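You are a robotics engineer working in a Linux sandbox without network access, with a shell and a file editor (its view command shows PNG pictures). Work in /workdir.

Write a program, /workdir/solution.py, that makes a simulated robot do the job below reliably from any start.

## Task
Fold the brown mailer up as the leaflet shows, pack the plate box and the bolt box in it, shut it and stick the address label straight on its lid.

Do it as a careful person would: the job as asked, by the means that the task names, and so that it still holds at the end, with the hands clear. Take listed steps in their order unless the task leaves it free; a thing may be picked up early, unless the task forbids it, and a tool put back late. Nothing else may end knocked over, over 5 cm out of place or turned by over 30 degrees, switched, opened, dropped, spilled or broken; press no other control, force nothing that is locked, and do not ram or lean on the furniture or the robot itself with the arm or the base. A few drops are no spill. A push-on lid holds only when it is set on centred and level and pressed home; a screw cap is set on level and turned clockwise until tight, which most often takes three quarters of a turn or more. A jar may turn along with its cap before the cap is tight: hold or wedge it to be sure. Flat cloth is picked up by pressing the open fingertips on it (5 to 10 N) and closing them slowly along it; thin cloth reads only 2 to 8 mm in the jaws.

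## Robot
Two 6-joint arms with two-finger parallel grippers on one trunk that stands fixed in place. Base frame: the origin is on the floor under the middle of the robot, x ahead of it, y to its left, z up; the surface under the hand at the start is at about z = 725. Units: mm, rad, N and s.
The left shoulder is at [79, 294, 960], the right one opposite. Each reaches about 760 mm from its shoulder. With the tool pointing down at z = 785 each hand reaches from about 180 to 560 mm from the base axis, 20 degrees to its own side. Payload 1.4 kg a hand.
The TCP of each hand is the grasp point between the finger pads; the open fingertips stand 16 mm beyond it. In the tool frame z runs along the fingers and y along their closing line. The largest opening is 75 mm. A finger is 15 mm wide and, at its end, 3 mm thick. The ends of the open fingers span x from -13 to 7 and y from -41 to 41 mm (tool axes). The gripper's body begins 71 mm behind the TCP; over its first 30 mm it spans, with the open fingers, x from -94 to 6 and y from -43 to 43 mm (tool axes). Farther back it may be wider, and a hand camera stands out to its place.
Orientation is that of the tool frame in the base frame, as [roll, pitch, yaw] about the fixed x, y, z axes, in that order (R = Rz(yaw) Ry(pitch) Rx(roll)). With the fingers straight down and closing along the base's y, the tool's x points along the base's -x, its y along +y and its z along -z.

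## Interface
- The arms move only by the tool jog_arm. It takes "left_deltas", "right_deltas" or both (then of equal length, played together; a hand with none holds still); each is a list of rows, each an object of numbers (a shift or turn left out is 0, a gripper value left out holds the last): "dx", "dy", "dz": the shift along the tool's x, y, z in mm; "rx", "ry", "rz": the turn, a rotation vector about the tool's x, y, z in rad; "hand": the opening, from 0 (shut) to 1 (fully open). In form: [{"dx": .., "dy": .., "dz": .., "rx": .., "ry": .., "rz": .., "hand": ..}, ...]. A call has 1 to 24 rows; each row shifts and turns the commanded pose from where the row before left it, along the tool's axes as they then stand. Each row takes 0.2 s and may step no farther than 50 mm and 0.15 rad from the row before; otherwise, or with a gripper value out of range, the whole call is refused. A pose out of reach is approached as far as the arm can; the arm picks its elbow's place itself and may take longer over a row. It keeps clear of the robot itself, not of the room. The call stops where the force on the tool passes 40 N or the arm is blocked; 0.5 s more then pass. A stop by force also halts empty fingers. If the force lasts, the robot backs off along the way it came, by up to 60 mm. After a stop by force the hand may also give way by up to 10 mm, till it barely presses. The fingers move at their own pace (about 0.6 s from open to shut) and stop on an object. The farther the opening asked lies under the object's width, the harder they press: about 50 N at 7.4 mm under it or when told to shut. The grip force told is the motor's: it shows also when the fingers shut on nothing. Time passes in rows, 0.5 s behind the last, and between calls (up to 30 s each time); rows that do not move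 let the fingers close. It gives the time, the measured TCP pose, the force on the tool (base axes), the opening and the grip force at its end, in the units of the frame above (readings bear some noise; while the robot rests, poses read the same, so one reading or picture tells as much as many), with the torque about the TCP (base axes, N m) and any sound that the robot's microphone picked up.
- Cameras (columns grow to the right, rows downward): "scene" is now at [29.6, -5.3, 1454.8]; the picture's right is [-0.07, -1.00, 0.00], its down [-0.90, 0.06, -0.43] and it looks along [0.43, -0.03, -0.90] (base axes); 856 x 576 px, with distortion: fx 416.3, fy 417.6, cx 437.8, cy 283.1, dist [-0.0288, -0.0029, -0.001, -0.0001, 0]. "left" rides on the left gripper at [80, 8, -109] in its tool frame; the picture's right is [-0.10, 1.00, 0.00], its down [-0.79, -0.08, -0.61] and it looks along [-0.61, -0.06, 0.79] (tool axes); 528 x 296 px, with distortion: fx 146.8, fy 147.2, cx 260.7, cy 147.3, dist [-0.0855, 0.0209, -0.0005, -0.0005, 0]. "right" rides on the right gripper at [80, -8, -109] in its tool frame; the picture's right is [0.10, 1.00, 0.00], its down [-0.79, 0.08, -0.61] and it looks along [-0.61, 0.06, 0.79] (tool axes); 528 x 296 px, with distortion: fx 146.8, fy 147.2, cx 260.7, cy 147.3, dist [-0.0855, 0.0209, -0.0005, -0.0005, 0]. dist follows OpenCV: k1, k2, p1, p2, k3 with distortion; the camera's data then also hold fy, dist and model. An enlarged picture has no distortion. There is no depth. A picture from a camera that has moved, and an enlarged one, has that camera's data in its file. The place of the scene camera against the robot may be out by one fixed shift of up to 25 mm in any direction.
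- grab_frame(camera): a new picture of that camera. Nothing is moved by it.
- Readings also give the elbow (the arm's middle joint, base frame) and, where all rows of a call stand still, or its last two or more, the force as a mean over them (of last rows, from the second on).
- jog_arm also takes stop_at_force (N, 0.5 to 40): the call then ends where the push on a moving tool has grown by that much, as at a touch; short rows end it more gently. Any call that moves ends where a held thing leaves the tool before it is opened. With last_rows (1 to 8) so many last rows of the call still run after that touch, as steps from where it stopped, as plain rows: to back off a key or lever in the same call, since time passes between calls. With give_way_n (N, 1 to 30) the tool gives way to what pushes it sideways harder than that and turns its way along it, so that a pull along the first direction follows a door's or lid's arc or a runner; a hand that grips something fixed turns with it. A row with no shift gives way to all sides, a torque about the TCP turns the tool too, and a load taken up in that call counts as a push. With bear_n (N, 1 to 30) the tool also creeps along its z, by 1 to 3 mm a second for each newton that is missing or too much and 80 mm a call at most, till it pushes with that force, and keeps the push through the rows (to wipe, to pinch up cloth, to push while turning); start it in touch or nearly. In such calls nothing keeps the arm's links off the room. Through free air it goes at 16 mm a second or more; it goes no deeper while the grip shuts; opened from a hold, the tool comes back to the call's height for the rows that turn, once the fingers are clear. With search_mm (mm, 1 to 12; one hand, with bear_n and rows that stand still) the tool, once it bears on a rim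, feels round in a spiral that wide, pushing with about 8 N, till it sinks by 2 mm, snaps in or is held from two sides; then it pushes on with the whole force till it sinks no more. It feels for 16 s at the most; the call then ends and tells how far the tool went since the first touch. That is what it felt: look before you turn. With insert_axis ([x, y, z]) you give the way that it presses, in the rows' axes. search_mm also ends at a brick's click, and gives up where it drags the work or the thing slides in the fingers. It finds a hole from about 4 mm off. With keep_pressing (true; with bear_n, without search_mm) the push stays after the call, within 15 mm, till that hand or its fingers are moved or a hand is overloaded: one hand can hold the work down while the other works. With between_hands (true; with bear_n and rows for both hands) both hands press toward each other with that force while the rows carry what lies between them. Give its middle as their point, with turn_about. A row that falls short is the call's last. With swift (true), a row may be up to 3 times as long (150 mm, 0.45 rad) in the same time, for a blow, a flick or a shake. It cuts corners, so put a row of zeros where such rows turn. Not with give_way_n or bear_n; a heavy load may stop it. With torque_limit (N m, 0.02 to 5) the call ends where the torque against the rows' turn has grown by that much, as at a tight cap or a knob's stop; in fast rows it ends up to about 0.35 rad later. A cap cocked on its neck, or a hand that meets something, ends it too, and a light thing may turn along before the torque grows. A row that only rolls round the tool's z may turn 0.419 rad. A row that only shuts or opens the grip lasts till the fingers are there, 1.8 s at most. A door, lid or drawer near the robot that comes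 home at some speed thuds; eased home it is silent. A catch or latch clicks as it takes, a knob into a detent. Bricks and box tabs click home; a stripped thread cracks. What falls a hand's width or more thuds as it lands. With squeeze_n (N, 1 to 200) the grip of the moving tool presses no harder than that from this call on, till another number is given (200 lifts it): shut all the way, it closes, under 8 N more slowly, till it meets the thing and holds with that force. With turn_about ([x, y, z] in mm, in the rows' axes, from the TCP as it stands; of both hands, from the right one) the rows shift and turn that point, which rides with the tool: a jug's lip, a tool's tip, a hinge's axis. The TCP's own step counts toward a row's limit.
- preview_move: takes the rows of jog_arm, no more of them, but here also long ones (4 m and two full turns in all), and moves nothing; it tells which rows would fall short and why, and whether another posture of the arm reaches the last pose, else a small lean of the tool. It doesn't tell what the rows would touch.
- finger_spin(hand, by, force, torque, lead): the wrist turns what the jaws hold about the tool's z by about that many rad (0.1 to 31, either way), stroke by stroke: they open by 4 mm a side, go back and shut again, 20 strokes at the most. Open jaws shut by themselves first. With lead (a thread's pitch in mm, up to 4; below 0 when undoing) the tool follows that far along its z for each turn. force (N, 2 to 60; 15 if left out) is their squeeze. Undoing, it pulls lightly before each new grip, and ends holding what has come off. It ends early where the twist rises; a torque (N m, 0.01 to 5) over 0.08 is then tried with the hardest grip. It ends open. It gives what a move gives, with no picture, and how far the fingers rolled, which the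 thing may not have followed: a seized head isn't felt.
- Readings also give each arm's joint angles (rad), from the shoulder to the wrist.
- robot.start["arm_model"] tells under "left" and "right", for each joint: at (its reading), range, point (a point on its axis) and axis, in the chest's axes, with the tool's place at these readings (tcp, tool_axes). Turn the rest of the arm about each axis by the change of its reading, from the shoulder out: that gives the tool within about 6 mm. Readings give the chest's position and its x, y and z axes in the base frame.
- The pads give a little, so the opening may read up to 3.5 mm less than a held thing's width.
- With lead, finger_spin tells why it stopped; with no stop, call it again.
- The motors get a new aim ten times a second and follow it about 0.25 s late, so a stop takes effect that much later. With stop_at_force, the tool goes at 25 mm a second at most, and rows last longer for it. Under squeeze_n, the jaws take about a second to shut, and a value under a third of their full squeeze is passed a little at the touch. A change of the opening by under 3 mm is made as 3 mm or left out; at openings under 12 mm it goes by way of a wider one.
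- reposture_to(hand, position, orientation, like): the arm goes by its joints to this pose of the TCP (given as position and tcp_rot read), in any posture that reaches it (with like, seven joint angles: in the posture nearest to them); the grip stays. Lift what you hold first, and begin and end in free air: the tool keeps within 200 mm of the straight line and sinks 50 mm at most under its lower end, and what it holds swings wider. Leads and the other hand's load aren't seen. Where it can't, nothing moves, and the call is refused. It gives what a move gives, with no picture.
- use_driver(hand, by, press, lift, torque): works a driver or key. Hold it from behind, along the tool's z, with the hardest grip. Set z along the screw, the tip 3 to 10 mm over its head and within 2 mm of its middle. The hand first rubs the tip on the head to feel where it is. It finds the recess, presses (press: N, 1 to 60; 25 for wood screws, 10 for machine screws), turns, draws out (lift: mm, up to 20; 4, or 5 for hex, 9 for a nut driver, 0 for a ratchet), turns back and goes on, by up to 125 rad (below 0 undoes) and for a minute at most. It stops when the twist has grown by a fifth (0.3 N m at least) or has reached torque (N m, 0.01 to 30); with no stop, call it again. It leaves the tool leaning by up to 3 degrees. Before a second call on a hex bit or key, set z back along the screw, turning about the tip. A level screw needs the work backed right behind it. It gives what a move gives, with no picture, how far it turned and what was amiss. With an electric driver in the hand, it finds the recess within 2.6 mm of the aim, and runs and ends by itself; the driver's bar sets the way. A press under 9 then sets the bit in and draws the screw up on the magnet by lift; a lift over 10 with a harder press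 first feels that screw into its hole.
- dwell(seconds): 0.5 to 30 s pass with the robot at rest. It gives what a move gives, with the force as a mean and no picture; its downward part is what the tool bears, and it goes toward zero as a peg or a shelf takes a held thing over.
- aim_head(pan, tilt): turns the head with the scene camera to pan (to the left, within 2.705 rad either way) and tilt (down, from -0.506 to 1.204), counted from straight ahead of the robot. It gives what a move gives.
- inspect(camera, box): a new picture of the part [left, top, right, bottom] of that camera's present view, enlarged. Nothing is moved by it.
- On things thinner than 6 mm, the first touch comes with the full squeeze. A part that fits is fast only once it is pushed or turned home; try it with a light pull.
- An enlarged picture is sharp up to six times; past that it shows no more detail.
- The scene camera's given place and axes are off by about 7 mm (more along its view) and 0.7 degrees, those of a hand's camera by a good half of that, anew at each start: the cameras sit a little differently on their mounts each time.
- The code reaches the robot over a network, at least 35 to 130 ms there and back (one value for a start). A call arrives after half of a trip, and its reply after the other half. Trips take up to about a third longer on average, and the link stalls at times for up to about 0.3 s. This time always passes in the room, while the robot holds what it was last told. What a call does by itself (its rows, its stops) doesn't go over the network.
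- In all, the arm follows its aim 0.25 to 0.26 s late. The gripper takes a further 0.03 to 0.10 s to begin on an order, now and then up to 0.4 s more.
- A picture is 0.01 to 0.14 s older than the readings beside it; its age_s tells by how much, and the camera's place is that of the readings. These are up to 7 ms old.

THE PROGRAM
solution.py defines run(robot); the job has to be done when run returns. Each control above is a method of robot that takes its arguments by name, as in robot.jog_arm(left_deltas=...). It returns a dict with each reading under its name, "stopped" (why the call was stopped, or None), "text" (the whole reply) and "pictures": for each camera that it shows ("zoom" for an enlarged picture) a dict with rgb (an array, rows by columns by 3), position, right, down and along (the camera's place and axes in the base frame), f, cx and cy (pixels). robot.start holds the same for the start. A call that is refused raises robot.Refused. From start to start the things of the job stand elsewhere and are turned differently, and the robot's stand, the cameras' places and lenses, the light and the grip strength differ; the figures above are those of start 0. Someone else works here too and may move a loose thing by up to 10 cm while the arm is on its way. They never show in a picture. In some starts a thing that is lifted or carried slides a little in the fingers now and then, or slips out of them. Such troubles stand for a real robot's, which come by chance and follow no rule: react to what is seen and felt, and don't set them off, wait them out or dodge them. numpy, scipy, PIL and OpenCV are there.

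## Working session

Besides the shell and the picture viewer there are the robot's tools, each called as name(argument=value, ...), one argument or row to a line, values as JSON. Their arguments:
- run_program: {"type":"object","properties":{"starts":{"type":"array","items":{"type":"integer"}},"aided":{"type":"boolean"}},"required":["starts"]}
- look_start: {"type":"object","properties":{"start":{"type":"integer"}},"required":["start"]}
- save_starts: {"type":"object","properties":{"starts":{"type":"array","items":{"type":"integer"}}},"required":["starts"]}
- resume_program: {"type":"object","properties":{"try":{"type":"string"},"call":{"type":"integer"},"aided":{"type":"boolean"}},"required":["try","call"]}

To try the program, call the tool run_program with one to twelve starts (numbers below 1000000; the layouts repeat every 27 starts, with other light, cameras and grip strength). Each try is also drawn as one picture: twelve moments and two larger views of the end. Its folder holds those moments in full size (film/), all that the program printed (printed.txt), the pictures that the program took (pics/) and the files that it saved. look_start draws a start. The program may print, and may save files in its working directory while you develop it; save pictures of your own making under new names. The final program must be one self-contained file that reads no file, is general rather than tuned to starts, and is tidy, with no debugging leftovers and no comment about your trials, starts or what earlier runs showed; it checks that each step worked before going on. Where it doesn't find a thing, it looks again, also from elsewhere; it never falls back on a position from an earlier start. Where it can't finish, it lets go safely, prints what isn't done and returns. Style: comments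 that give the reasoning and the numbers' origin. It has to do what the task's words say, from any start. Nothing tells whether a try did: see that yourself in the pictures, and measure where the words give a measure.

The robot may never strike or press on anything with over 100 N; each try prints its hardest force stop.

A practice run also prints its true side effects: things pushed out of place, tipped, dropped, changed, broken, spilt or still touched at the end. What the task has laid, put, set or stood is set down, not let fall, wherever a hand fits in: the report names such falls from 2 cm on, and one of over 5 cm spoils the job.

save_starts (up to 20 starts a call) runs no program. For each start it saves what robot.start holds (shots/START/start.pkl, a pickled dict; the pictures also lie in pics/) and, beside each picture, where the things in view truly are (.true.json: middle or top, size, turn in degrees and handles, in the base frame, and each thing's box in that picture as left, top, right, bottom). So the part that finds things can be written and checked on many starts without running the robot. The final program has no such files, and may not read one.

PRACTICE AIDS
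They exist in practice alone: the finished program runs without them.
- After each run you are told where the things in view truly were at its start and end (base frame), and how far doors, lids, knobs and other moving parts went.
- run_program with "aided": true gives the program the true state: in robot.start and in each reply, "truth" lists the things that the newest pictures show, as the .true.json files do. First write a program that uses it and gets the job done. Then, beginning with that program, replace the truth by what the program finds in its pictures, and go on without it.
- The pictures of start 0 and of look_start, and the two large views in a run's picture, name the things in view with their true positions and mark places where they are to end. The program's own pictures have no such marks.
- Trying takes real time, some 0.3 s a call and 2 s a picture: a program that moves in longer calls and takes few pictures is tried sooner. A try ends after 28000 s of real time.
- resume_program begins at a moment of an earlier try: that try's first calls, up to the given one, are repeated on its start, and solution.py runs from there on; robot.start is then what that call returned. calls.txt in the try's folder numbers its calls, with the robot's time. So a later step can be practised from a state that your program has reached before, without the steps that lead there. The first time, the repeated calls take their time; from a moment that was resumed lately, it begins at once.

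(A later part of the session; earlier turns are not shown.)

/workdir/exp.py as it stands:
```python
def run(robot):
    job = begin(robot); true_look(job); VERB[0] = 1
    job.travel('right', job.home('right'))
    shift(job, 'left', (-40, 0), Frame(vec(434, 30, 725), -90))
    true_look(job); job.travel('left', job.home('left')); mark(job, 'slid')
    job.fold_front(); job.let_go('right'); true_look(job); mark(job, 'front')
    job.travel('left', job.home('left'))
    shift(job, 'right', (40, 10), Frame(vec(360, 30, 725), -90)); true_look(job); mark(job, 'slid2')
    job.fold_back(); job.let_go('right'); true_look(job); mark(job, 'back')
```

```bash
cd /workdir && ls && wc -l src/*.py devlayer.py exp.py
```

```text
__pycache__
build.sh
core.py
dev.py
devlayer.py
dry.py
exp.py
last.sh
maps.py
old
pics
runs
shots
solution.py
src
start0
t1.py
tmp
  212 src/a_base.py
   91 src/b_mailer.py
   90 src/c_rig.py
  227 src/m_job.py
   99 devlayer.py
    9 exp.py
  728 total
```

```bash
cd /workdir && cat src/a_base.py src/b_mailer.py
```

```text
import cv2
import numpy as np
from scipy.spatial import cKDTree
from scipy.spatial.transform import Rotation

UP = np.array([0.0, 0.0, 1.0])
HANDS = ("left", "right")
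OTHER = {"left": "right", "right": "left"}
# The sign of the mailer's x on each hand's side (x runs to the robot's right, y to the lid).
SIDE = {"left": -1, "right": 1}


class GiveUp(Exception):
    """The job cannot go on; the text says what is not done."""


class Blocked(Exception):
    """A move ended before its last row."""


# ---------------------------------------------------------------- geometry

def vec(*v):
    return np.array(v, float)


def unit(v):
    return v / np.linalg.norm(v, axis=-1, keepdims=True)


def turn(rotvec):
    return cv2.Rodrigues(np.asarray(rotvec, float))[0]


def rotvec(R):
    return Rotation.from_matrix(R).as_rotvec()


def sin(deg):
    return np.sin(np.radians(deg))


def cos(deg):
    return np.cos(np.radians(deg))


def wrap(deg):
    return (deg + 180) % 360 - 180


def yawed(deg):
    return turn(UP * np.radians(deg))


def axes(z, x):
    """The tool attitude with its fingers along z and its camera side as near to x as can be."""
    z = unit(np.asarray(z, float))
    x = unit(x - z * (x @ z))
    return np.column_stack([x, np.cross(z, x), z])


def pointing(azimuth, tilt, camera):
    """Fingers `tilt` degrees off straight down towards `azimuth`, the camera on the side `camera`."""
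    return axes(vec(cos(azimuth) * sin(tilt), sin(azimuth) * sin(tilt), -cos(tilt)),
                vec(cos(camera), sin(camera), 0))


class Frame:
    """A place on the table: an origin and a turn about the vertical."""

    def __init__(self, origin, yaw):
        self.origin, self.yaw, self.R = np.asarray(origin, float), float(yaw), yawed(yaw)

    def __call__(self, *p):
        return self.origin + np.asarray(p[0] if len(p) == 1 else p, float) @ self.R.T

    def local(self, p):
        return (np.asarray(p, float) - self.origin) @ self.R


# ---------------------------------------------------------------- the arms

# The middle of the shut fingertips in the tool frame (task sheet: 16 mm beyond the TCP).
TIP = vec(1, 0, 16)
OPEN = 75.0


def fingertip(R, towards, opening=OPEN):
    """The tool point at the tip of that finger which lies towards the given direction."""
    return TIP + vec(0, np.sign(R[:, 1] @ towards) * (opening / 2 + 1), 0)


class Aim:
    """A waypoint: tool point `at` on `point` with attitude R, exerting `force` there."""

    def __init__(self, point, R, opening=None, force=None, at=TIP):
        self.point, self.R, self.opening, self.at = np.asarray(point, float), R, opening, at
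        self.force = None if force is None else np.asarray(force, float)

    @property
    def tcp(self):
        return self.point - self.R @ self.at

    def moved(self, shift, opening=None, force=None):
        return Aim(self.point + shift, self.R, self.opening if opening is None else opening, force, self.at)

    def placed(self, frame):
        """The same waypoint, given in `frame`, in base coordinates."""
        force = None if self.force is None else frame.R @ self.force
        return Aim(frame(self.point), frame.R @ self.R, self.opening, force, self.at)


class Arm:
    """Kinematics of one arm, with its link lengths taken from robot.start["arm_model"]."""

    JOINTS = [0, 1, 3, 4, 5, 6]       # the third of the seven readings is no joint and stays 0
    # N m per rad: the torque read over how far each joint stays behind its command.
    STIFFNESS = vec(80, 80, 80, 10, 10, 10)

    def __init__(self, model, chest):
        pick = lambda key: np.array(model[key], float)[self.JOINTS]
        self.rest, self.range = pick("at"), pick("range")
        self.points, self.axes = pick("point") + chest, unit(pick("axis"))
        self.tcp = np.array(model["tcp"]) + chest
        u, _, v = np.linalg.svd(np.array(model["tool_axes"]).T)
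        self.R = u @ v
        # With all joints at zero the arm stands upright, which lays its lengths bare.
        p, R, pts, axs = self.chain(np.zeros(6))
        self.sign = -np.sign(axs[0, 2])
        self.foot, self.shoulder = pts[0], pts[1]
        self.upper = np.linalg.norm(pts[2] - pts[1])
        fore = pts[3] - pts[2]
        self.fore, self.crank = np.linalg.norm(fore), np.arctan2(fore[0], fore[2])
        wrist = vec(pts[5, 0], pts[4, 1], pts[4, 2])
        self.neck, self.wrist = np.linalg.norm(wrist - pts[3]), R.T @ (wrist - p)

    def chain(self, q):
        R, t, pts, axs = np.eye(3), np.zeros(3), [], []
        for point, axis, angle in zip(self.points, self.axes, q - self.rest):
            pts.append(R @ point + t)
            axs.append(R @ axis)
            Q = turn(axis * angle)
            t, R = R @ (point - Q @ point) + t, R @ Q
        return R @ self.tcp + t, R @ self.R, np.array(pts), np.array(axs)

    def solve(self, p, R):
        """Joint angles for TCP poses (any leading shape), their least distance from a limit
        (negative if out of reach), and the places of elbow, wrist pitch joint and wrist."""
        dot = lambda a, b: (a * b).sum(-1)
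        wrist = p + R @ self.wrist
        azimuth = np.arctan2(wrist[..., 1] - self.foot[1], wrist[..., 0] - self.foot[0])
        out = np.stack([np.cos(azimuth), np.sin(azimuth), 0 * azimuth], -1)
        across = np.cross(UP, out)
        z, x = R[..., 2], R[..., 0]
        pitch = np.arctan2(dot(z, out), z[..., 2]) % (2 * np.pi)
        neck = np.sin(pitch)[..., None] * out + np.cos(pitch)[..., None] * UP
        joint = wrist - self.neck * neck
        shoulder = vec(*self.foot[:2], self.shoulder[2]) + (self.shoulder[0] - self.foot[0]) * out
        r, h = dot(joint - shoulder, out), (joint - shoulder)[..., 2]
        bend = (r * r + h * h - self.upper ** 2 - self.fore ** 2) / (2 * self.upper * self.fore)
        gamma = np.arccos(np.clip(bend, -1, 1))
        q2 = np.arctan2(r, h) - np.arctan2(self.fore * np.sin(gamma), self.upper + self.fore * np.cos(gamma))
        q3 = gamma - self.crank
        x0 = np.cos(pitch)[..., None] * out - np.sin(pitch)[..., None] * UP
        q = np.stack([-self.sign * azimuth, q2, q3, pitch - q2 - q3,
                      np.arccos(np.clip(-self.sign * dot(z, across), -1, 1)),
                      -self.sign * np.arctan2(dot(np.cross(x0, x), z), dot(x0, x))], -1)
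        margin = np.minimum(q - self.range[:, 0], self.range[:, 1] - q).min(-1)
        # A nearly stretched elbow counts as a limit too: there the arm cannot push along itself.
        margin = np.minimum(margin, 3 * (0.94 - bend))
        elbow = shoulder + self.upper * (np.sin(q2)[..., None] * out + np.cos(q2)[..., None] * UP)
        return q, margin, np.stack([shoulder, elbow, joint, wrist], -2)

    def command(self, aim):
        """The pose to command so that the soft joints, once bent, give the aim's force."""
        if aim.force is None:
            return aim.tcp, aim.R
        q = self.solve(aim.tcp, aim.R)[0]
        p0, R0, pts, axs = self.chain(q)
        torque = np.cross(axs, aim.point - pts) @ aim.force / 1000
        p1, R1 = self.chain(q + torque / self.STIFFNESS)[:2]
        return aim.tcp + p1 - p0, R1 @ R0.T @ aim.R


def hand_balls(opening):
    """Balls (x, y, z, radius; tool frame) that fill fingers, slide, motor and camera."""
    finger = [(1, 1, 13, 3), (-4, 3, 0, 6), (-2, 4, -15, 7), (-20, 4, -12, 6), (-2, 7, -32, 9),
              (-22, 7, -32, 9), (-42, 6, -32, 8)]
    balls = [(x, s * (opening / 2 + y), z, r) for x, y, z, r in finger for s in (-1, 1)]
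    balls += [(x, s * (opening / 2 + 10), -58, 13) for x in (-6, -32, -58, -85) for s in (-1, 1)]
    balls += [(x, y, -86, 20) for x in (-12, -44, -76) for y in (-26, 0, 26)]
    balls += [(-44, 0, -120, 34), (-44, 0, -166, 40), (10, 0, -127, 9), (35, 0, -127, 9),
              (60, 0, -127, 9), (86, 0, -126, 22)]
    return np.array(balls, float)


def arm_balls(arm, p, R, opening):
    """Centres (leading shape of p, ball, 3) and radii of the balls that fill a whole arm."""
    hand = hand_balls(opening)
    joints = arm.solve(p, R)[2]
    t = np.linspace(0.2, 1, 5)[:, None]
    links = [joints[..., i, None, :] * (1 - t) + joints[..., i + 1, None, :] * t for i in (0, 1)]
    shoulder, elbow, joint, wrist = np.moveaxis(joints, -2, 0)
    motor = wrist + 65 * unit(np.cross(wrist - joint, np.cross(elbow - shoulder, joint - elbow)))
    centres = p[..., None, :] + hand[:, :3] @ np.swapaxes(R, -1, -2)
    return np.concatenate([centres, motor[..., None, :]] + links, -2), np.r_[hand[:, 3], 35, np.full(10, 42.0)]


def gap(a, b):
    """The least distance between two sets of balls."""
    distance = np.linalg.norm(a[0][..., :, None, :] - b[0][..., None, :, :], axis=-1)
    return (distance - a[1][:, None] - b[1]).min((-1, -2))


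# ---------------------------------------------------------------- the mailer

CARD = 3.0


def _blank():
    """The die-cut blank, measured off a rectified picture (mm; x along the box, y to the lid).
    name: (parent, a point of its crease, the way it lies from there, outline)."""
    both = lambda half: half + [(-x, y) for x, y in half[::-1]]
    notch = [(11, -124), (8, -117), (3, -113.5)]
    panels = {
        "base": (None, None, None, both([(108, -62), (108, 62)])),
        "front": ("base", (0, -62), (0, -1), both([(105.5, -62), (105.5, -124)] + notch)),
        "back": ("base", (0, 62), (0, 1), both([(105, 62), (105, 124.6)])),
        "lid": ("back", (0, 124.6), (0, 1), both([(97, 124.6), (97, 243)])),
        "tuck": ("lid", (0, 243), (0, 1), both([(92.5, 243), (92.5, 282), (90, 291), (83, 298), (73, 301)])),
    }
    ear = [(105, 64), (159, 64), (163, 68), (163, 106), (138, 120), (105, 121.5)]
    wing = [(97, 128), (108, 130), (120, 138), (134, 153), (151, 177), (151, 220), (97, 238)]
    for hand, s in SIDE.items():
        flap = lambda parent, x, outline: (parent, (s * x, 0), (s, 0), [(s * a, b) for a, b in outline])
        panels.update({
            f"{hand} front ear": flap("front", 105, [(x, -y) for x, y in ear]),
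            f"{hand} back ear": flap("back", 105, ear),
            f"{hand} wing": flap("lid", 96.5, wing),
            f"{hand} outer": flap("base", 108, [(108, -63), (171, -63), (171, 63), (108, 63)]),
            f"{hand} top": flap(f"{hand} outer", 171, [(171, -59), (177.4, -59), (177.4, 59), (171, 59)]),
            f"{hand} inner": flap(f"{hand} top", 177.4, [(177.4, -59), (240, -56), (240, 56), (177.4, 59)]),
        })
    return panels


PANELS = _blank()


class Hinge:
    """A crease through `point`; its flap lies along `flat` at 0 degrees and along `raised` at 90."""

    def __init__(self, point, flat, raised=UP):
        self.point, self.flat, self.raised = np.asarray(point, float), np.asarray(flat, float), raised

    def along(self, angle):
        return self.flat * cos(angle) + self.raised * sin(angle)

    def normal(self, angle):
        return self.along(angle + 90)

    def at(self, angle, radius, behind=0.0):
        """A point `radius` out on the flap and `behind` it on the side that pushes it on."""
        return self.point + radius * self.along(angle) - behind * self.normal(angle)


def panel_poses(angles):
    """For each panel the (R, t) that takes points of the flat blank to their folded places."""
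    poses = {}
    for name, (parent, point, way, _) in PANELS.items():
        if parent is None:
            poses[name] = np.eye(3), vec(0, 0, CARD / 2)
            continue
        R, t = poses[parent]
        Q, pivot = turn(vec(way[1], -way[0], 0) * np.radians(angles.get(name, 0.0))), vec(*point, 0)
        poses[name] = R @ Q, t + R @ (pivot - Q @ pivot)
    return poses


def crease(name, angles, x=0.0, y=0.0):
    """The named panel's crease as it now stands (mailer frame), taken at blank position x or y."""
    parent, point, way, _ = PANELS[name]
    R, t = panel_poses(angles)[parent]
    return Hinge(R @ vec(point[0] or x, point[1] or y, 0) + t, R @ vec(*way, 0), R @ UP)


def _samples(outline, pitch=14):
    outline = np.array(outline, np.float32)
    low, high = outline.min(0), outline.max(0)
    grid = [(x, y) for x in np.arange(low[0], high[0], pitch) for y in np.arange(low[1], high[1], pitch)]
    points = [p for p in grid if cv2.pointPolygonTest(outline, (float(p[0]), float(p[1])), True) > 4]
    for a, b in zip(outline, np.roll(outline, -1, 0)):
        points += list(np.linspace(a, b, int(np.linalg.norm(b - a) / pitch) + 1, endpoint=False))
    return np.c_[np.array(points), np.zeros(len(points))]


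SAMPLES = {name: _samples(panel[3]) for name, panel in PANELS.items()}


def card_points(angles, names=PANELS):
    """Points all over the folded card (mailer frame)."""
    poses = panel_poses(angles)
    return np.vstack([SAMPLES[name] @ poses[name][0].T + poses[name][1] for name in names])
```

```bash
cd /workdir && cat src/c_rig.py src/m_job.py
```

```text
# ---------------------------------------------------------------- moving the hands

class Rig:
    """Both arms. The robot takes relative rows only, so the commanded poses are kept here."""

    def __init__(self, robot):
        self.robot, self.reading = robot, robot.start
        chest = np.array(robot.start["chest position"], float)
        self.arms = {h: Arm(robot.start["arm_model"][h], chest) for h in HANDS}
        self.commanded = {h: self.pose(h) for h in HANDS}
        self.aims = {h: self.here(h) for h in HANDS}

    def pose(self, hand):
        return (np.array(self.reading[hand + "_position"], float),
                Rotation.from_euler("xyz", self.reading[hand + "_tcp_rot"]).as_matrix())

    def tip(self, hand, at=TIP):
        p, R = self.pose(hand)
        return p + R @ at

    def here(self, hand, at=TIP):
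        return Aim(self.tip(hand, at), self.pose(hand)[1], at=at)

    def force(self, hand):
        """The force on the tool."""
        return np.array(self.reading[hand + "_ft_force"], float)

    def opening(self, hand):
        return self.reading[hand + "_gripper_width"]

    def jog(self, **arguments):
        self.reading = self.robot.jog_arm(**arguments)

    def go(self, paths, step=30.0, swing=0.13, **options):
        """Plays {hand: aim or list of aims} together, `step` mm and `swing` rad a row at the most."""
        paths = {h: path if isinstance(path, list) else [path] for h, path in paths.items()}
        now, rows, states = dict(self.commanded), {h: [] for h in paths}, []
        for i in range(max(map(len, paths.values()))):
            aims = {h: path[min(i, len(path) - 1)] for h, path in paths.items()}
            goals, start = {h: self.arms[h].command(aim) for h, aim in aims.items()}, dict(now)
            turns = {h: rotvec(start[h][1].T @ goals[h][1]) for h in paths}
            count = int(np.ceil(max(1, *(max(np.linalg.norm(goals[h][0] - start[h][0]) / step,
                                             np.linalg.norm(turns[h]) / swing) - 1e-6 for h in paths))))
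            for share in np.arange(1, count + 1) / count:
                for h, aim in aims.items():
                    p = start[h][0] + (goals[h][0] - start[h][0]) * share
                    R = start[h][1] @ turn(turns[h] * share)
                    delta = np.r_[now[h][1].T @ (p - now[h][0]), rotvec(now[h][1].T @ R)]
                    rows[h].append(dict(zip(("dx", "dy", "dz", "rx", "ry", "rz"), map(float, delta))))
                    if aim.opening is not None:
                        rows[h][-1]["hand"] = float(np.clip(aim.opening / OPEN, 0, 1))
                    now[h] = p, R
                states.append(dict(now))
        for i in range(0, len(states), 24):
            self.jog(**{h + "_deltas": r[i:i + 24] for h, r in rows.items()}, **options)
            self.commanded = states[min(i + 23, len(states) - 1)]
            if self.reading["stopped"] or "out of reach" in self.reading["text"]:
                # A stop by force puts the commands of both hands where the hands are.
                for h in HANDS if self.reading["stopped"] else paths:
                    self.commanded[h], self.aims[h] = self.pose(h), self.here(h)
                raise Blocked(self.reading["stopped"] or "a pose is out of reach")
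        self.aims.update({h: path[-1] for h, path in paths.items()})

    def wait(self, seconds):
        self.reading = self.robot.dwell(seconds=seconds)

    def touch(self, hand, aim):
        """Lowers the tool point from where it is onto the surface at `aim`; gives the height read there."""
        self.go({hand: [aim.moved(12 * UP), aim.moved(-2 * UP), aim.moved(-4 * UP, force=-3 * UP)]}, step=7)
        return self.tip(hand, aim.at)[2]

    def balls(self, hand, aim=None, opening=None):
        aim = aim or self.aims[hand]
        return arm_balls(self.arms[hand], aim.tcp, aim.R, self.opening(hand) if opening is None else opening)

    def margin(self, hand, p, R):
        """How far poses are from the arm's limits (rad). The robot refuses poses with any part of the
        hand within 170 mm of the trunk's middle plane; 100 mm from there count as one radian."""
        balls = hand_balls(OPEN)
        ahead = (p[..., None, 0] + R[..., 0, :] @ balls[:, :3].T - balls[:, 3]).min(-1)
        return np.minimum(self.arms[hand].solve(p, R)[1], (ahead - 160) / 100)

    def glide(self, hand, start, end):
        """Waypoints from one aim to another with all joints turning evenly, which keeps off their limits."""
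        arm = self.arms[hand]
        a, b = arm.solve(start.tcp, start.R)[0], arm.solve(end.tcp, end.R)[0]
        poses = [arm.chain(q)[:2] for q in np.linspace(a, b, int(np.abs(b - a).max() / 0.1) + 2)[1:-1]]
        return [Aim(p + R @ TIP, R, end.opening) for p, R in poses] + [end]


# ---------------------------------------------------------------- the job

BASE = (-100, 104, -58, 58)


def stack(aims):
    return np.array([a.tcp for a in aims]), np.array([a.R for a in aims])


class Job:
    def __init__(self, robot):
        self.robot, self.rig = robot, Rig(robot)
        self.table = 725.0
        self.mailer, self.angles = None, {}
        self.things = {}
        self.holding = None

    # ------------------------------------------------------------ getting about

    def obstacles(self, card=True):
        clouds = list(self.things.values()) + ([self.mailer(card_points(self.angles))] if card else [])
        return cKDTree(np.vstack(clouds))

    def clearance(self, hand, aims, tree, other=None):
        """For each aim the arm's least distance from things, table, robot and other arm."""
        opening = self.rig.opening(hand) if aims[-1].opening is None else aims[-1].opening
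        centres, radii = balls = arm_balls(self.rig.arms[hand], *stack(aims), opening)
        free = np.minimum(tree.query(centres)[0] - 3, centres[..., 2] - self.table) - radii
        return np.minimum(free.min(-1), gap(balls, other or self.rig.balls(OTHER[hand])) - 15)

    def reach(self, hand, aims):
        return self.rig.margin(hand, *stack(aims)).min()

    def home(self, hand, height=230):
        s = -SIDE[hand]
        return Aim(vec(300, s * 400, self.table + height), pointing(0, 10, 180), self.rig.aims[hand].opening)

    def travel(self, hand, goal):
        """Takes a hand that is clear of everything to `goal`, round whatever is in the way."""
        rig, tree = self.rig, self.obstacles()
        start = rig.aims[hand]
        start = Aim(start.point, start.R, goal.opening, at=start.at)
        need = min(20, self.clearance(hand, [start, goal], tree).min() - 1)
        random, best = np.random.default_rng(0), None
        for attempt in range(120):
            vias = []
            if attempt in (1, 2):
                vias = [start.moved(50 * attempt * UP), goal.moved(50 * attempt * UP)]
            elif attempt > 2:
                vias = [a.moved(random.uniform(0, 100) * UP - random.uniform(0, 80) * a.R[:, 2]) for a in (start, goal)]
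                if attempt % 2:
                    vias.insert(1, self.home(hand).moved(random.normal(0, 50, 3), goal.opening))
            stops = [start] + vias + [goal]
            if vias and self.reach(hand, vias) < 0.03:
                continue
            path = [a for one, two in zip(stops, stops[1:]) for a in rig.glide(hand, one, two)]
            if self.reach(hand, path) < min(0, self.reach(hand, [start, goal])):
                continue
            free = self.clearance(hand, path, tree).min()
            if best is None or free > best[0]:
                best = free, path
            if free >= need:
                break
        self.note(f"travel {hand} attempt {attempt} free {best[0]:.0f} need {need:.0f}")
        rig.go({hand: best[1]}, step=45, swing=0.145)

    def note(self, *text):
        pass

    # ------------------------------------------------------------ holding the card down

    def holder(self, hand, panel, cost, work, shapes):
        """The best way for `hand` to stand with both fingertips on the rectangle `panel`, clear of the
        other hand's aims `work` and of the card in all `shapes`; `cost` rates a spot in mm."""
        rig, (x0, x1, y0, y1) = self.rig, panel
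        options = []
        for tilt in (0, 12, 24, 36):
            for azimuth in range(0, 360, 30):
                for camera in (azimuth, azimuth + 180) if tilt else (azimuth,):
                    R = pointing(azimuth, tilt, camera)
                    dx, dy = np.abs(R[:2, 1]) * 38 + 8
                    if x1 - x0 > 2 * dx and y1 - y0 > 2 * dy:
                        options += [Aim((x, y, CARD), R, OPEN) for x in np.arange(x0 + dx, x1 - dx, 18)
                                    for y in np.linspace(y0 + dy, y1 - dy, 4)]
        price = np.array([0.1 * cost(*a.point[:2]) + 0.35 * np.degrees(np.arccos(-a.R[2, 2])) for a in options])
        options = [a.placed(self.mailer) for a in options]
        margin = rig.margin(hand, *stack(options))
        other = rig.arms[OTHER[hand]]
        poses = [pose for a in work for a in [a.placed(self.mailer)] for pose in ((a.tcp, a.R), other.command(a))]
        balls = arm_balls(other, *map(np.array, zip(*poses)), max(a.opening for a in work))
        worker = cKDTree(balls[0].reshape(-1, 3)), np.tile(balls[1], len(poses))
        cards = np.vstack([card_points(shape) for shape in shapes])
        tree = cKDTree(np.vstack([self.mailer(cards[cards[:, 2] > 6]), *self.things.values()]))
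        best = -1e9, None
        for i in sorted(np.flatnonzero(margin > 0.15), key=lambda i: price[i]):
            if 20 - price[i] < best[0]:
                break
            centres, radii = rig.balls(hand, options[i], OPEN)
            pressed = rig.arms[hand].command(options[i].moved(0, force=-28 * UP))
            distance, nearest = worker[0].query([centres, arm_balls(rig.arms[hand], *pressed, OPEN)[0]], 12)
            apart = (distance - worker[1][nearest]).min((0, 2)) - 15
            free = (np.minimum(apart, tree.query(centres)[0]) - radii).min()
            score = min(free, 20) + 3 * min(free, 0) - price[i]
            if score > best[0]:
                best = score, options[i], free
        self.note(f"holder {hand} free {best[2]:.0f} at {self.mailer.local(best[1].point)} z {self.mailer.R.T @ best[1].R[:, 2] * 10} x {self.mailer.R.T @ best[1].R[:, 0] * 10}")
        return best[1]

    def hold(self, hand, panel, cost, work, shapes, force=26):
        aim = self.holder(hand, panel, cost, work, shapes)
        self.travel(hand, aim.moved(25 * UP))
        self.rig.go({hand: [aim.moved(8 * UP), aim, aim.moved(0, force=-force * UP)]}, step=10)
        self.holding = hand

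    def let_go(self, hand, rise=30):
        aim, self.holding = self.rig.aims[hand], None
        self.rig.go({hand: [aim.moved(0), aim.moved(rise * UP)]}, step=15)

    def slide(self, hand, spot, path, force=12):
        """Drags the mailer by two fingertips on `spot` through the frames of `path`."""
        options = [Aim((*spot, CARD), pointing(azimuth, tilt, azimuth + 180), OPEN)
                   for tilt in (0, 12, 24, 36) for azimuth in range(0, 360, 15)]
        scores = [min(self.reach(hand, [a.placed(f) for f in [self.mailer] + path]), 0.3) + 0.5 * -a.R[2, 2] for a in options]
        aim = options[int(np.argmax(scores))]
        start = aim.placed(self.mailer)
        self.travel(hand, start.moved(25 * UP))
        self.rig.go({hand: [start.moved(8 * UP), start, start.moved(0, force=-force * UP)]}, step=10)
        # Card on the table has a friction of about 0.5, which bends the wrist back unless it is fed forward.
        aims = [start] + [aim.placed(f) for f in path]
        self.rig.go({hand: [b.moved(0, force=force * (0.5 * unit(b.point - a.point + 1e-3 * UP) - UP))
                            for a, b in zip(aims, aims[1:])]}, step=10, swing=0.06)
        self.rig.go({hand: aims[-1].moved(0, force=-force * UP)})
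        self.mailer = path[-1]
        self.let_go(hand)

    # ------------------------------------------------------------ folding

    def play(self, hand, aims, **options):
        """Plays aims given in the mailer's frame. A hand that holds the card down leans against their push."""
        paths = {hand: [a.placed(self.mailer) for a in aims]}
        if self.holding == OTHER[hand]:
            stand = self.rig.aims[self.holding]
            paths[self.holding] = [stand.moved(0, force=stand.force * UP - (0 if a.force is None else 0.7 * a.force * (1 - UP)))
                                   for a in paths[hand]]
        self.rig.go(paths, **options)

    @staticmethod
    def strut(track, R, push, lift):
        """Aims that carry a cut edge along `track`, a list of (hinge, angle, length), by friction."""
        return [Aim(hinge.at(angle, length + 3), R, 0, min(1, 0.3 + i / 4) * lift * hinge.normal(angle) - push * hinge.along(angle))
                for i, (hinge, angle, length) in enumerate(track)]

    def lift_edge(self, hand, aims, out):
        """Sets the shut fingers on the table beside a flat flap's edge, pushes against it and carries it
        up along `aims`. The push is what makes the friction, so it comes before the rise."""
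        rig, edge = self.rig, aims[0].moved(-aims[0].point * UP)
        outside = edge.moved(9 * out)
        self.travel(hand, outside.moved(25 * UP).placed(self.mailer))
        floor = (rig.touch(hand, outside.placed(self.mailer)) - self.table) * UP
        push = aims[0].force * (1 - UP)
        self.play(hand, [outside.moved(floor - 1.5 * UP), edge.moved(floor - 1.5 * UP - 10 * out),
                         edge.moved(floor - 2 * UP - 10 * out, force=push)], step=7)
        felt = (self.mailer.local(rig.tip(hand)) - edge.point) * (0 if self.dry else 1)
        self.note(f"edge read {felt}")
        self.snap("push", at=edge.point)
        for k in range(0, len(aims), 4):
            self.play(hand, [a.moved(felt, force=a.force) for a in aims[k:k + 4]], step=5)
            self.snap("strut", at=edge.point)
        self.play(hand, [aims[-1].moved(felt), aims[-1].moved(felt + 45 * out)], step=15)

    def fold_front(self):
        hand, hinge = "left", crease("front", {}, x=-30)
        lift = self.strut([(hinge, a, 62) for a in np.linspace(0, 62, 12)], pointing(90, 8, 180), 12, 5)
        finger = lambda point, tilt, force=None: Aim(point, pointing(90, tilt, 180), 0, force)
        start = finger(hinge.at(0, 66, -12), 22)
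        arc = [finger(hinge.at(a, 50, 4), np.interp(a, (30, 60, 120), (25, 32, 15)),
                      np.interp(a, (30, 60), (2, 8)) * hinge.normal(a)) for a in range(30, 151, 10)]
        self.hold("right", BASE, lambda x, y: abs(x + 30), lift[::3], [{"front": 70}], 28)
        self.lift_edge(hand, lift, hinge.flat)
        self.snap("left")
        self.play(hand, [start] + arc[:5], step=12)
        self.snap("up")
        self.play(hand, [arc[3].moved(0), arc[1].moved(0)], step=12)
        self.let_go("right")
        self.angles["front"] = 40
        self.hold("right", (0, 170, -56, 56), lambda x, y: abs(x + 30), arc[4::2], [{"front": a} for a in (90, 120, 145)])
        self.play(hand, arc[2:9], step=12)
        self.snap("110")
        self.play(hand, arc[9:], step=12)
        self.snap("over")
        self.rig.wait(8)
        self.snap("over")
        self.play(hand, [a.moved(0) for a in arc[:2:-1]] + [arc[3].moved(vec(0, -15, 60))], step=15)
        self.angles["front"] = 85
        self.snap("front")

    def fold_back(self):
        hand, s = "left", -1
        track = [(crease("left wing", {"back": a}, y=196), np.interp(a, (0, 8, 40), (0, 10, 18)), 54.5) for a in np.linspace(0, 44, 12)]
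        lift = self.strut(track, pointing(90, 12, -90), 7, 2.5)
        self.hold("right", BASE, lambda x, y: abs(x - 30) - 2 * y, lift[::3], [{**self.angles, "back": 50}], 28)
        self.lift_edge(hand, lift, vec(s, 0, 0))
        self.angles["back"] = 20
        self.snap("left", at=(0, 100, 50))
        hinge = crease("back", {}, x=s * 70)
        finger = lambda point, azimuth, force=None: Aim(point, pointing(90 + s * (90 - azimuth), 52, -90), 0, force)
        under = finger(hinge.at(0, 105, -10), 15)
        scoop = [under.moved(vec(s * 130, 0, 25)), under.moved(vec(s * 110, 0, 0)), under]
        arc = [finger(hinge.at(a, 108, 6), np.interp(a, (20, 70), (15, 0)), 3.5 * hinge.normal(a)) for a in range(20, 156, 9)]
        self.let_go("right")
        self.hold("right", (112, 240, -56, 56), lambda x, y: x, arc[6::2], [{**self.angles, "back": a} for a in (90, 110, 130, 145)])
        self.travel(hand, scoop[0].placed(self.mailer))
        self.play(hand, scoop, step=15)
        self.snap("scoop")
        self.play(hand, arc[:5], step=15)
        self.snap("up")
        self.play(hand, arc[5:10], step=15)
        self.snap("100")
        self.play(hand, arc[10:], step=15)
        self.snap("over")
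        self.rig.wait(8)
        self.snap("over")
        self.play(hand, [a.moved(0) for a in arc[:4:-1]] + [arc[5].moved(vec(s * 110, 0, 20))], step=25)
        self.angles["back"] = 85
        self.snap("back")
```

```bash
cd /workdir && cat devlayer.py exp.py dry.py build.sh last.sh
```

```text
# ================= development layer =================
import os, sys, json, pickle
sys.path.insert(0, '/workdir')
import dev
from dev import log
np.set_printoptions(precision=0, suppress=True, linewidth=200)
Job.dry = 'DRY' in os.environ
TRUTH = {}
NAMES = {'front wall': 'front', 'back wall': 'back', 'outer wall': 'outer', 'wall top': 'top', 'inner wall': 'inner', 'lid wing': 'wing', 'tuck flap': 'tuck'}
def pname(n):
    n = n.replace('brown mailer ', '')
    for a, b in NAMES.items(): n = n.replace(a, b)
    return n
def sname(n): return pname(n).replace('left ', 'L').replace('right ', 'R').replace('front ear', 'fe').replace('back ear', 'be')
class Counted:
    def __init__(s, robot): s._r = robot; s.n = 0; s.start = robot.start; s.Refused = robot.Refused; s.take(robot.start)
    def take(s, r):
        for t in r.get('truth') or []: TRUTH[t['name']] = t
    def __getattr__(s, k):
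        f = getattr(s._r, k)
        def g(*a, **kw):
            r = f(*a, **kw); s.n += 1; s.take(r); return r
        return g
VERB = [0]
_jog = Rig.jog
def jog(s, **kw):
    _jog(s, **kw); r = s.reading
    extra = [l for l in r['text'].split('\n') if l and not l.startswith(('left_', 'right_', 'chest', 'time', 'head', 'left joints', 'right joints'))]
    if extra: log(f"{r['time_s']:.0f}s", *[e[:200] for e in extra])
Rig.jog = jog
_go = Rig.go
def go(s, paths, **kw):
    ln = sys._getframe(1); ln = ln.f_back if ln.f_code.co_name in ('play', 'touch') else ln
    where = f"{ln.f_code.co_name}:{ln.f_lineno}"
    if Job.dry:
        for h, path in paths.items():
            path = path if isinstance(path, list) else [path]
            m = s.margin(h, *stack(path)).min()
            cm = [s.arms[h].command(a) for a in path]
            mc = s.margin(h, np.array([c[0] for c in cm]), np.array([c[1] for c in cm])).min()
            g = min(gap(arm_balls(s.arms[h], *c, a.opening or 0), arm_balls(s.arms[OTHER[h]], *s.commanded[OTHER[h]], s.opening(OTHER[h]))) for a, c in zip(path, cm)) if h == list(paths)[0] else 99
            if min(m, mc) < 0.08 or g < 15: log('WARN', where, h, f'margin {m:.2f} cmd {mc:.2f} gap {g:.0f}')
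    _go(s, paths, **kw)
    if VERB[0]:
        log(f"{s.reading['time_s']:.0f}s {where}", *[f"{h[0]} e{JOB.mailer.R.T @ (s.tip(h, s.aims[h].at) - s.aims[h].point)} F{JOB.mailer.R.T @ s.force(h)} w{s.opening(h):.0f}" for h in paths])
Rig.go = go
def note(s, *t): log('  ', *t)
Job.note = note
STRIP = []
def addstrip(rgb, tag):
    im = cv2.resize(np.ascontiguousarray(rgb[:, :, ::-1]), (480, 323), interpolation=cv2.INTER_AREA)
    im = (255 * (im / 255.) ** 0.7).astype('uint8'); cv2.putText(im, f'{len(STRIP)} {tag}', (5, 22), 0, 0.7, (0, 255, 255), 2); STRIP.append(im)
    k = (len(STRIP) - 1) // 12 * 12; L = STRIP[k:]; L = L + [im * 0] * (-len(L) % 4)
    cv2.imwrite(f'strip{k // 12}.jpg', np.vstack([np.hstack(L[i:i + 4]) for i in range(0, len(L), 4)]))
def snap(s, tag='', at=(0, 0, 50), half=120, cam='scene', box=None):
    if s.dry: return
    if cam == 'scene':
        if not hasattr(s, '_scene'): s._scene = s.robot.grab_frame(camera='scene')['pictures']['scene']
        u, v = dev.project(s._scene, s.mailer(*at))[0]; hv = half * 576 / 856
        u = np.clip(u, half, 856 - half); v = np.clip(v, hv, 575 - hv); box = [u - half, v - hv, u + half, v + hv]
    r = s.robot.inspect(camera=cam, box=[int(b) for b in box]) if box is not None else s.robot.grab_frame(camera=cam)
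    addstrip(r['pictures']['zoom' if box is not None else cam]['rgb'], tag); tr = r.get('truth') or []
    log(f"SNAP {len(STRIP) - 1} {s.rig.reading['time_s']:.0f}s {tag}:", *sorted(f"{sname(t['name'])}={t['now']:.0f}" for t in tr if 'now' in t and abs(t['now']) > 1.5),
        *[f"| {t['centre']} yaw {t['yaw']:.0f} tilt {t['tilt']}" for t in tr if t['name'] == 'brown mailer'])
Job.snap = snap
def block(centre, yaw, size):
    g = np.meshgrid(*[np.linspace(-a / 2, a / 2, int(a / 12) + 2) for a in size])
    return Frame(centre, yaw)(np.stack(g, -1).reshape(-1, 3))
def true_look(s, fresh=True):
    if s.dry and s.mailer is not None: return
    if fresh and not s.dry: s.robot.grab_frame(camera='scene')
    t = TRUTH['brown mailer']; s.mailer = Frame([*t['centre'][:2], 725.], t['yaw'])
    for k in ('plate box', 'bolt box'):
        if k in TRUTH: t = TRUTH[k]; s.things[k] = block(t['centre'], t['yaw'], t['size'])
    if 'address label' in TRUTH and 'feeder' not in s.things:
        t = TRUTH['address label']; f = Frame([*t['centre'][:2], 762], t['yaw'])
        s.things['feeder'] = np.vstack([block(f(0, 46, 0), f.yaw, (120, 118, 75)), block(f(0, 0, 38), f.yaw, (90, 75, 1))])
    for n, t in TRUTH.items():
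        if 'now' in t: s.angles[pname(n)] = t['now']
def shift(job, hand, spot, goal, n=8):
    a = job.mailer
    job.slide(hand, spot, [Frame(a.origin + (goal.origin - a.origin) * t, a.yaw + wrap(goal.yaw - a.yaw) * t) for t in np.linspace(0, 1, n)[1:]])
def begin(robot, state=None):
    global JOB
    robot = Counted(robot)
    if 'arm_model' not in robot.start: robot.start['arm_model'] = pickle.load(open('/workdir/shots/0/start.pkl', 'rb'))['arm_model']
    JOB = job = Job(robot); job.base_calls = 0
    if state:
        d = pickle.load(open(state, 'rb'))
        job.rig.commanded = d['cmd']; job.rig.aims = {h: Aim(*a) for h, a in d['aims'].items()}; job.mailer = Frame(*d['mailer']); job.angles = d['angles']; job.things = d['things']; job.base_calls = d['n']; job.holding = d.get('holding')
        for k, v in d['truth'].items(): TRUTH.setdefault(k, v)
        if Job.dry: robot._r.set(d['cmd'], d['open'])
    return job
def mark(job, name):
    n = job.base_calls + job.robot.n
    pickle.dump(dict(cmd=job.rig.commanded, aims={h: (a.point, a.R, a.opening, a.force, a.at) for h, a in job.rig.aims.items()}, mailer=(job.mailer.origin, job.mailer.yaw),
                     angles=job.angles, things=job.things, n=n, holding=job.holding, truth=TRUTH, open={h: job.rig.opening(h) for h in HANDS}), open(f'{name}.pkl', 'wb'))
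    log(f'MARK {name} call {job.robot.n} (+{job.base_calls})')
def run(robot):
    job = begin(robot); true_look(job); VERB[0] = 1
    job.travel('right', job.home('right'))
    shift(job, 'left', (-40, 0), Frame(vec(434, 30, 725), -90))
    true_look(job); job.travel('left', job.home('left')); mark(job, 'slid')
    job.fold_front(); job.let_go('right'); true_look(job); mark(job, 'front')
    job.travel('left', job.home('left'))
    shift(job, 'right', (40, 10), Frame(vec(360, 30, 725), -90)); true_look(job); mark(job, 'slid2')
    job.fold_back(); job.let_go('right'); true_look(job); mark(job, 'back')
import sys,glob,runpy,os,time
sys.path.insert(0,'/workdir')
from dev import *
class Fake:
    class Refused(Exception): pass
    def __init__(s,n):
        s.start=pickle.load(open(f'/workdir/shots/{n}/start.pkl','rb'))
        T={t['name']:t for f in glob.glob(f'/workdir/shots/{n}/pics/*.true.json') for t in json.load(open(f))['things']}
        s.start['truth']=list(T.values()); s.r=dict(s.start); s.r.pop('truth')
        s.c={h:pose(s.r,h) for h in('left','right')}; s.n=0; s.r['text']=''; s.rows=0
    def set(s,c,w):
        s.c=dict(c)
        for h in w: s.r[h+'_gripper_width']=w[h]
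    def jog_arm(s,**kw):
        s.n+=1
        for h in s.c:
            for i,w in enumerate(kw.get(h+'_deltas',[])):
                p,R=s.c[h]; d=A([w.get(a,0) for a in('dx','dy','dz')]); v=A([w.get(a,0) for a in('rx','ry','rz')])
                assert np.linalg.norm(d)<=50 and np.linalg.norm(v)<=.15
                s.c[h]=p+R@d,R@rot(v); s.r['time_s']+=.2
                if 'hand' in w: s.r[h+'_gripper_width']=75*w['hand']
            p=s.c[h][0].copy(); s.r[h+'_position']=list(p); s.r[h+'_tcp_rot']=list(Ro.from_matrix(s.c[h][1]).as_euler('xyz'))
        s.r['time_s']+=.6
        return dict(s.r)
    def grab_frame(s,camera): return dict(s.r)
    def inspect(s,camera,box): return dict(s.r,pictures={'zoom':s.start['pictures'][camera]})
    def dwell(s,seconds): s.r['time_s']+=seconds; return dict(s.r)
    def aim_head(s,**k): return dict(s.r)
os.makedirs('/workdir/tmp/dry',exist_ok=True); os.chdir('/workdir/tmp/dry'); os.system('rm -f *'); os.environ['DRY']='1'
f=Fake(int(sys.argv[1])); t=time.time()
try: runpy.run_path('/workdir/solution.py')['run'](f); print('dry ok',f.n,'calls',round(f.r['time_s']),'s; cpu',round(time.time()-t,1))
finally: os.system("grep -E '%s' log.txt"%(sys.argv[2] if len(sys.argv)>2 else 'WARN|holder|attempt [0-9][0-9]'))
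#!/bin/bash
# ./build.sh exp.py : core + dev layer + experiment -> solution.py
cd /workdir; cat src/[a-y]_*.py > core.py
if [ -n "$1" ]; then cat core.py devlayer.py $1 > solution.py; else cat core.py src/z_*.py > solution.py; fi
#!/bin/bash
d=$(ls -dt /workdir/runs/*/ | head -1); echo $d; cut -c1-${W:-260} $d/log.txt | tail -${1:-100}; for f in $d/strip*.jpg; do [ -f $f ] && cp $f /workdir/tmp/; done; true
```

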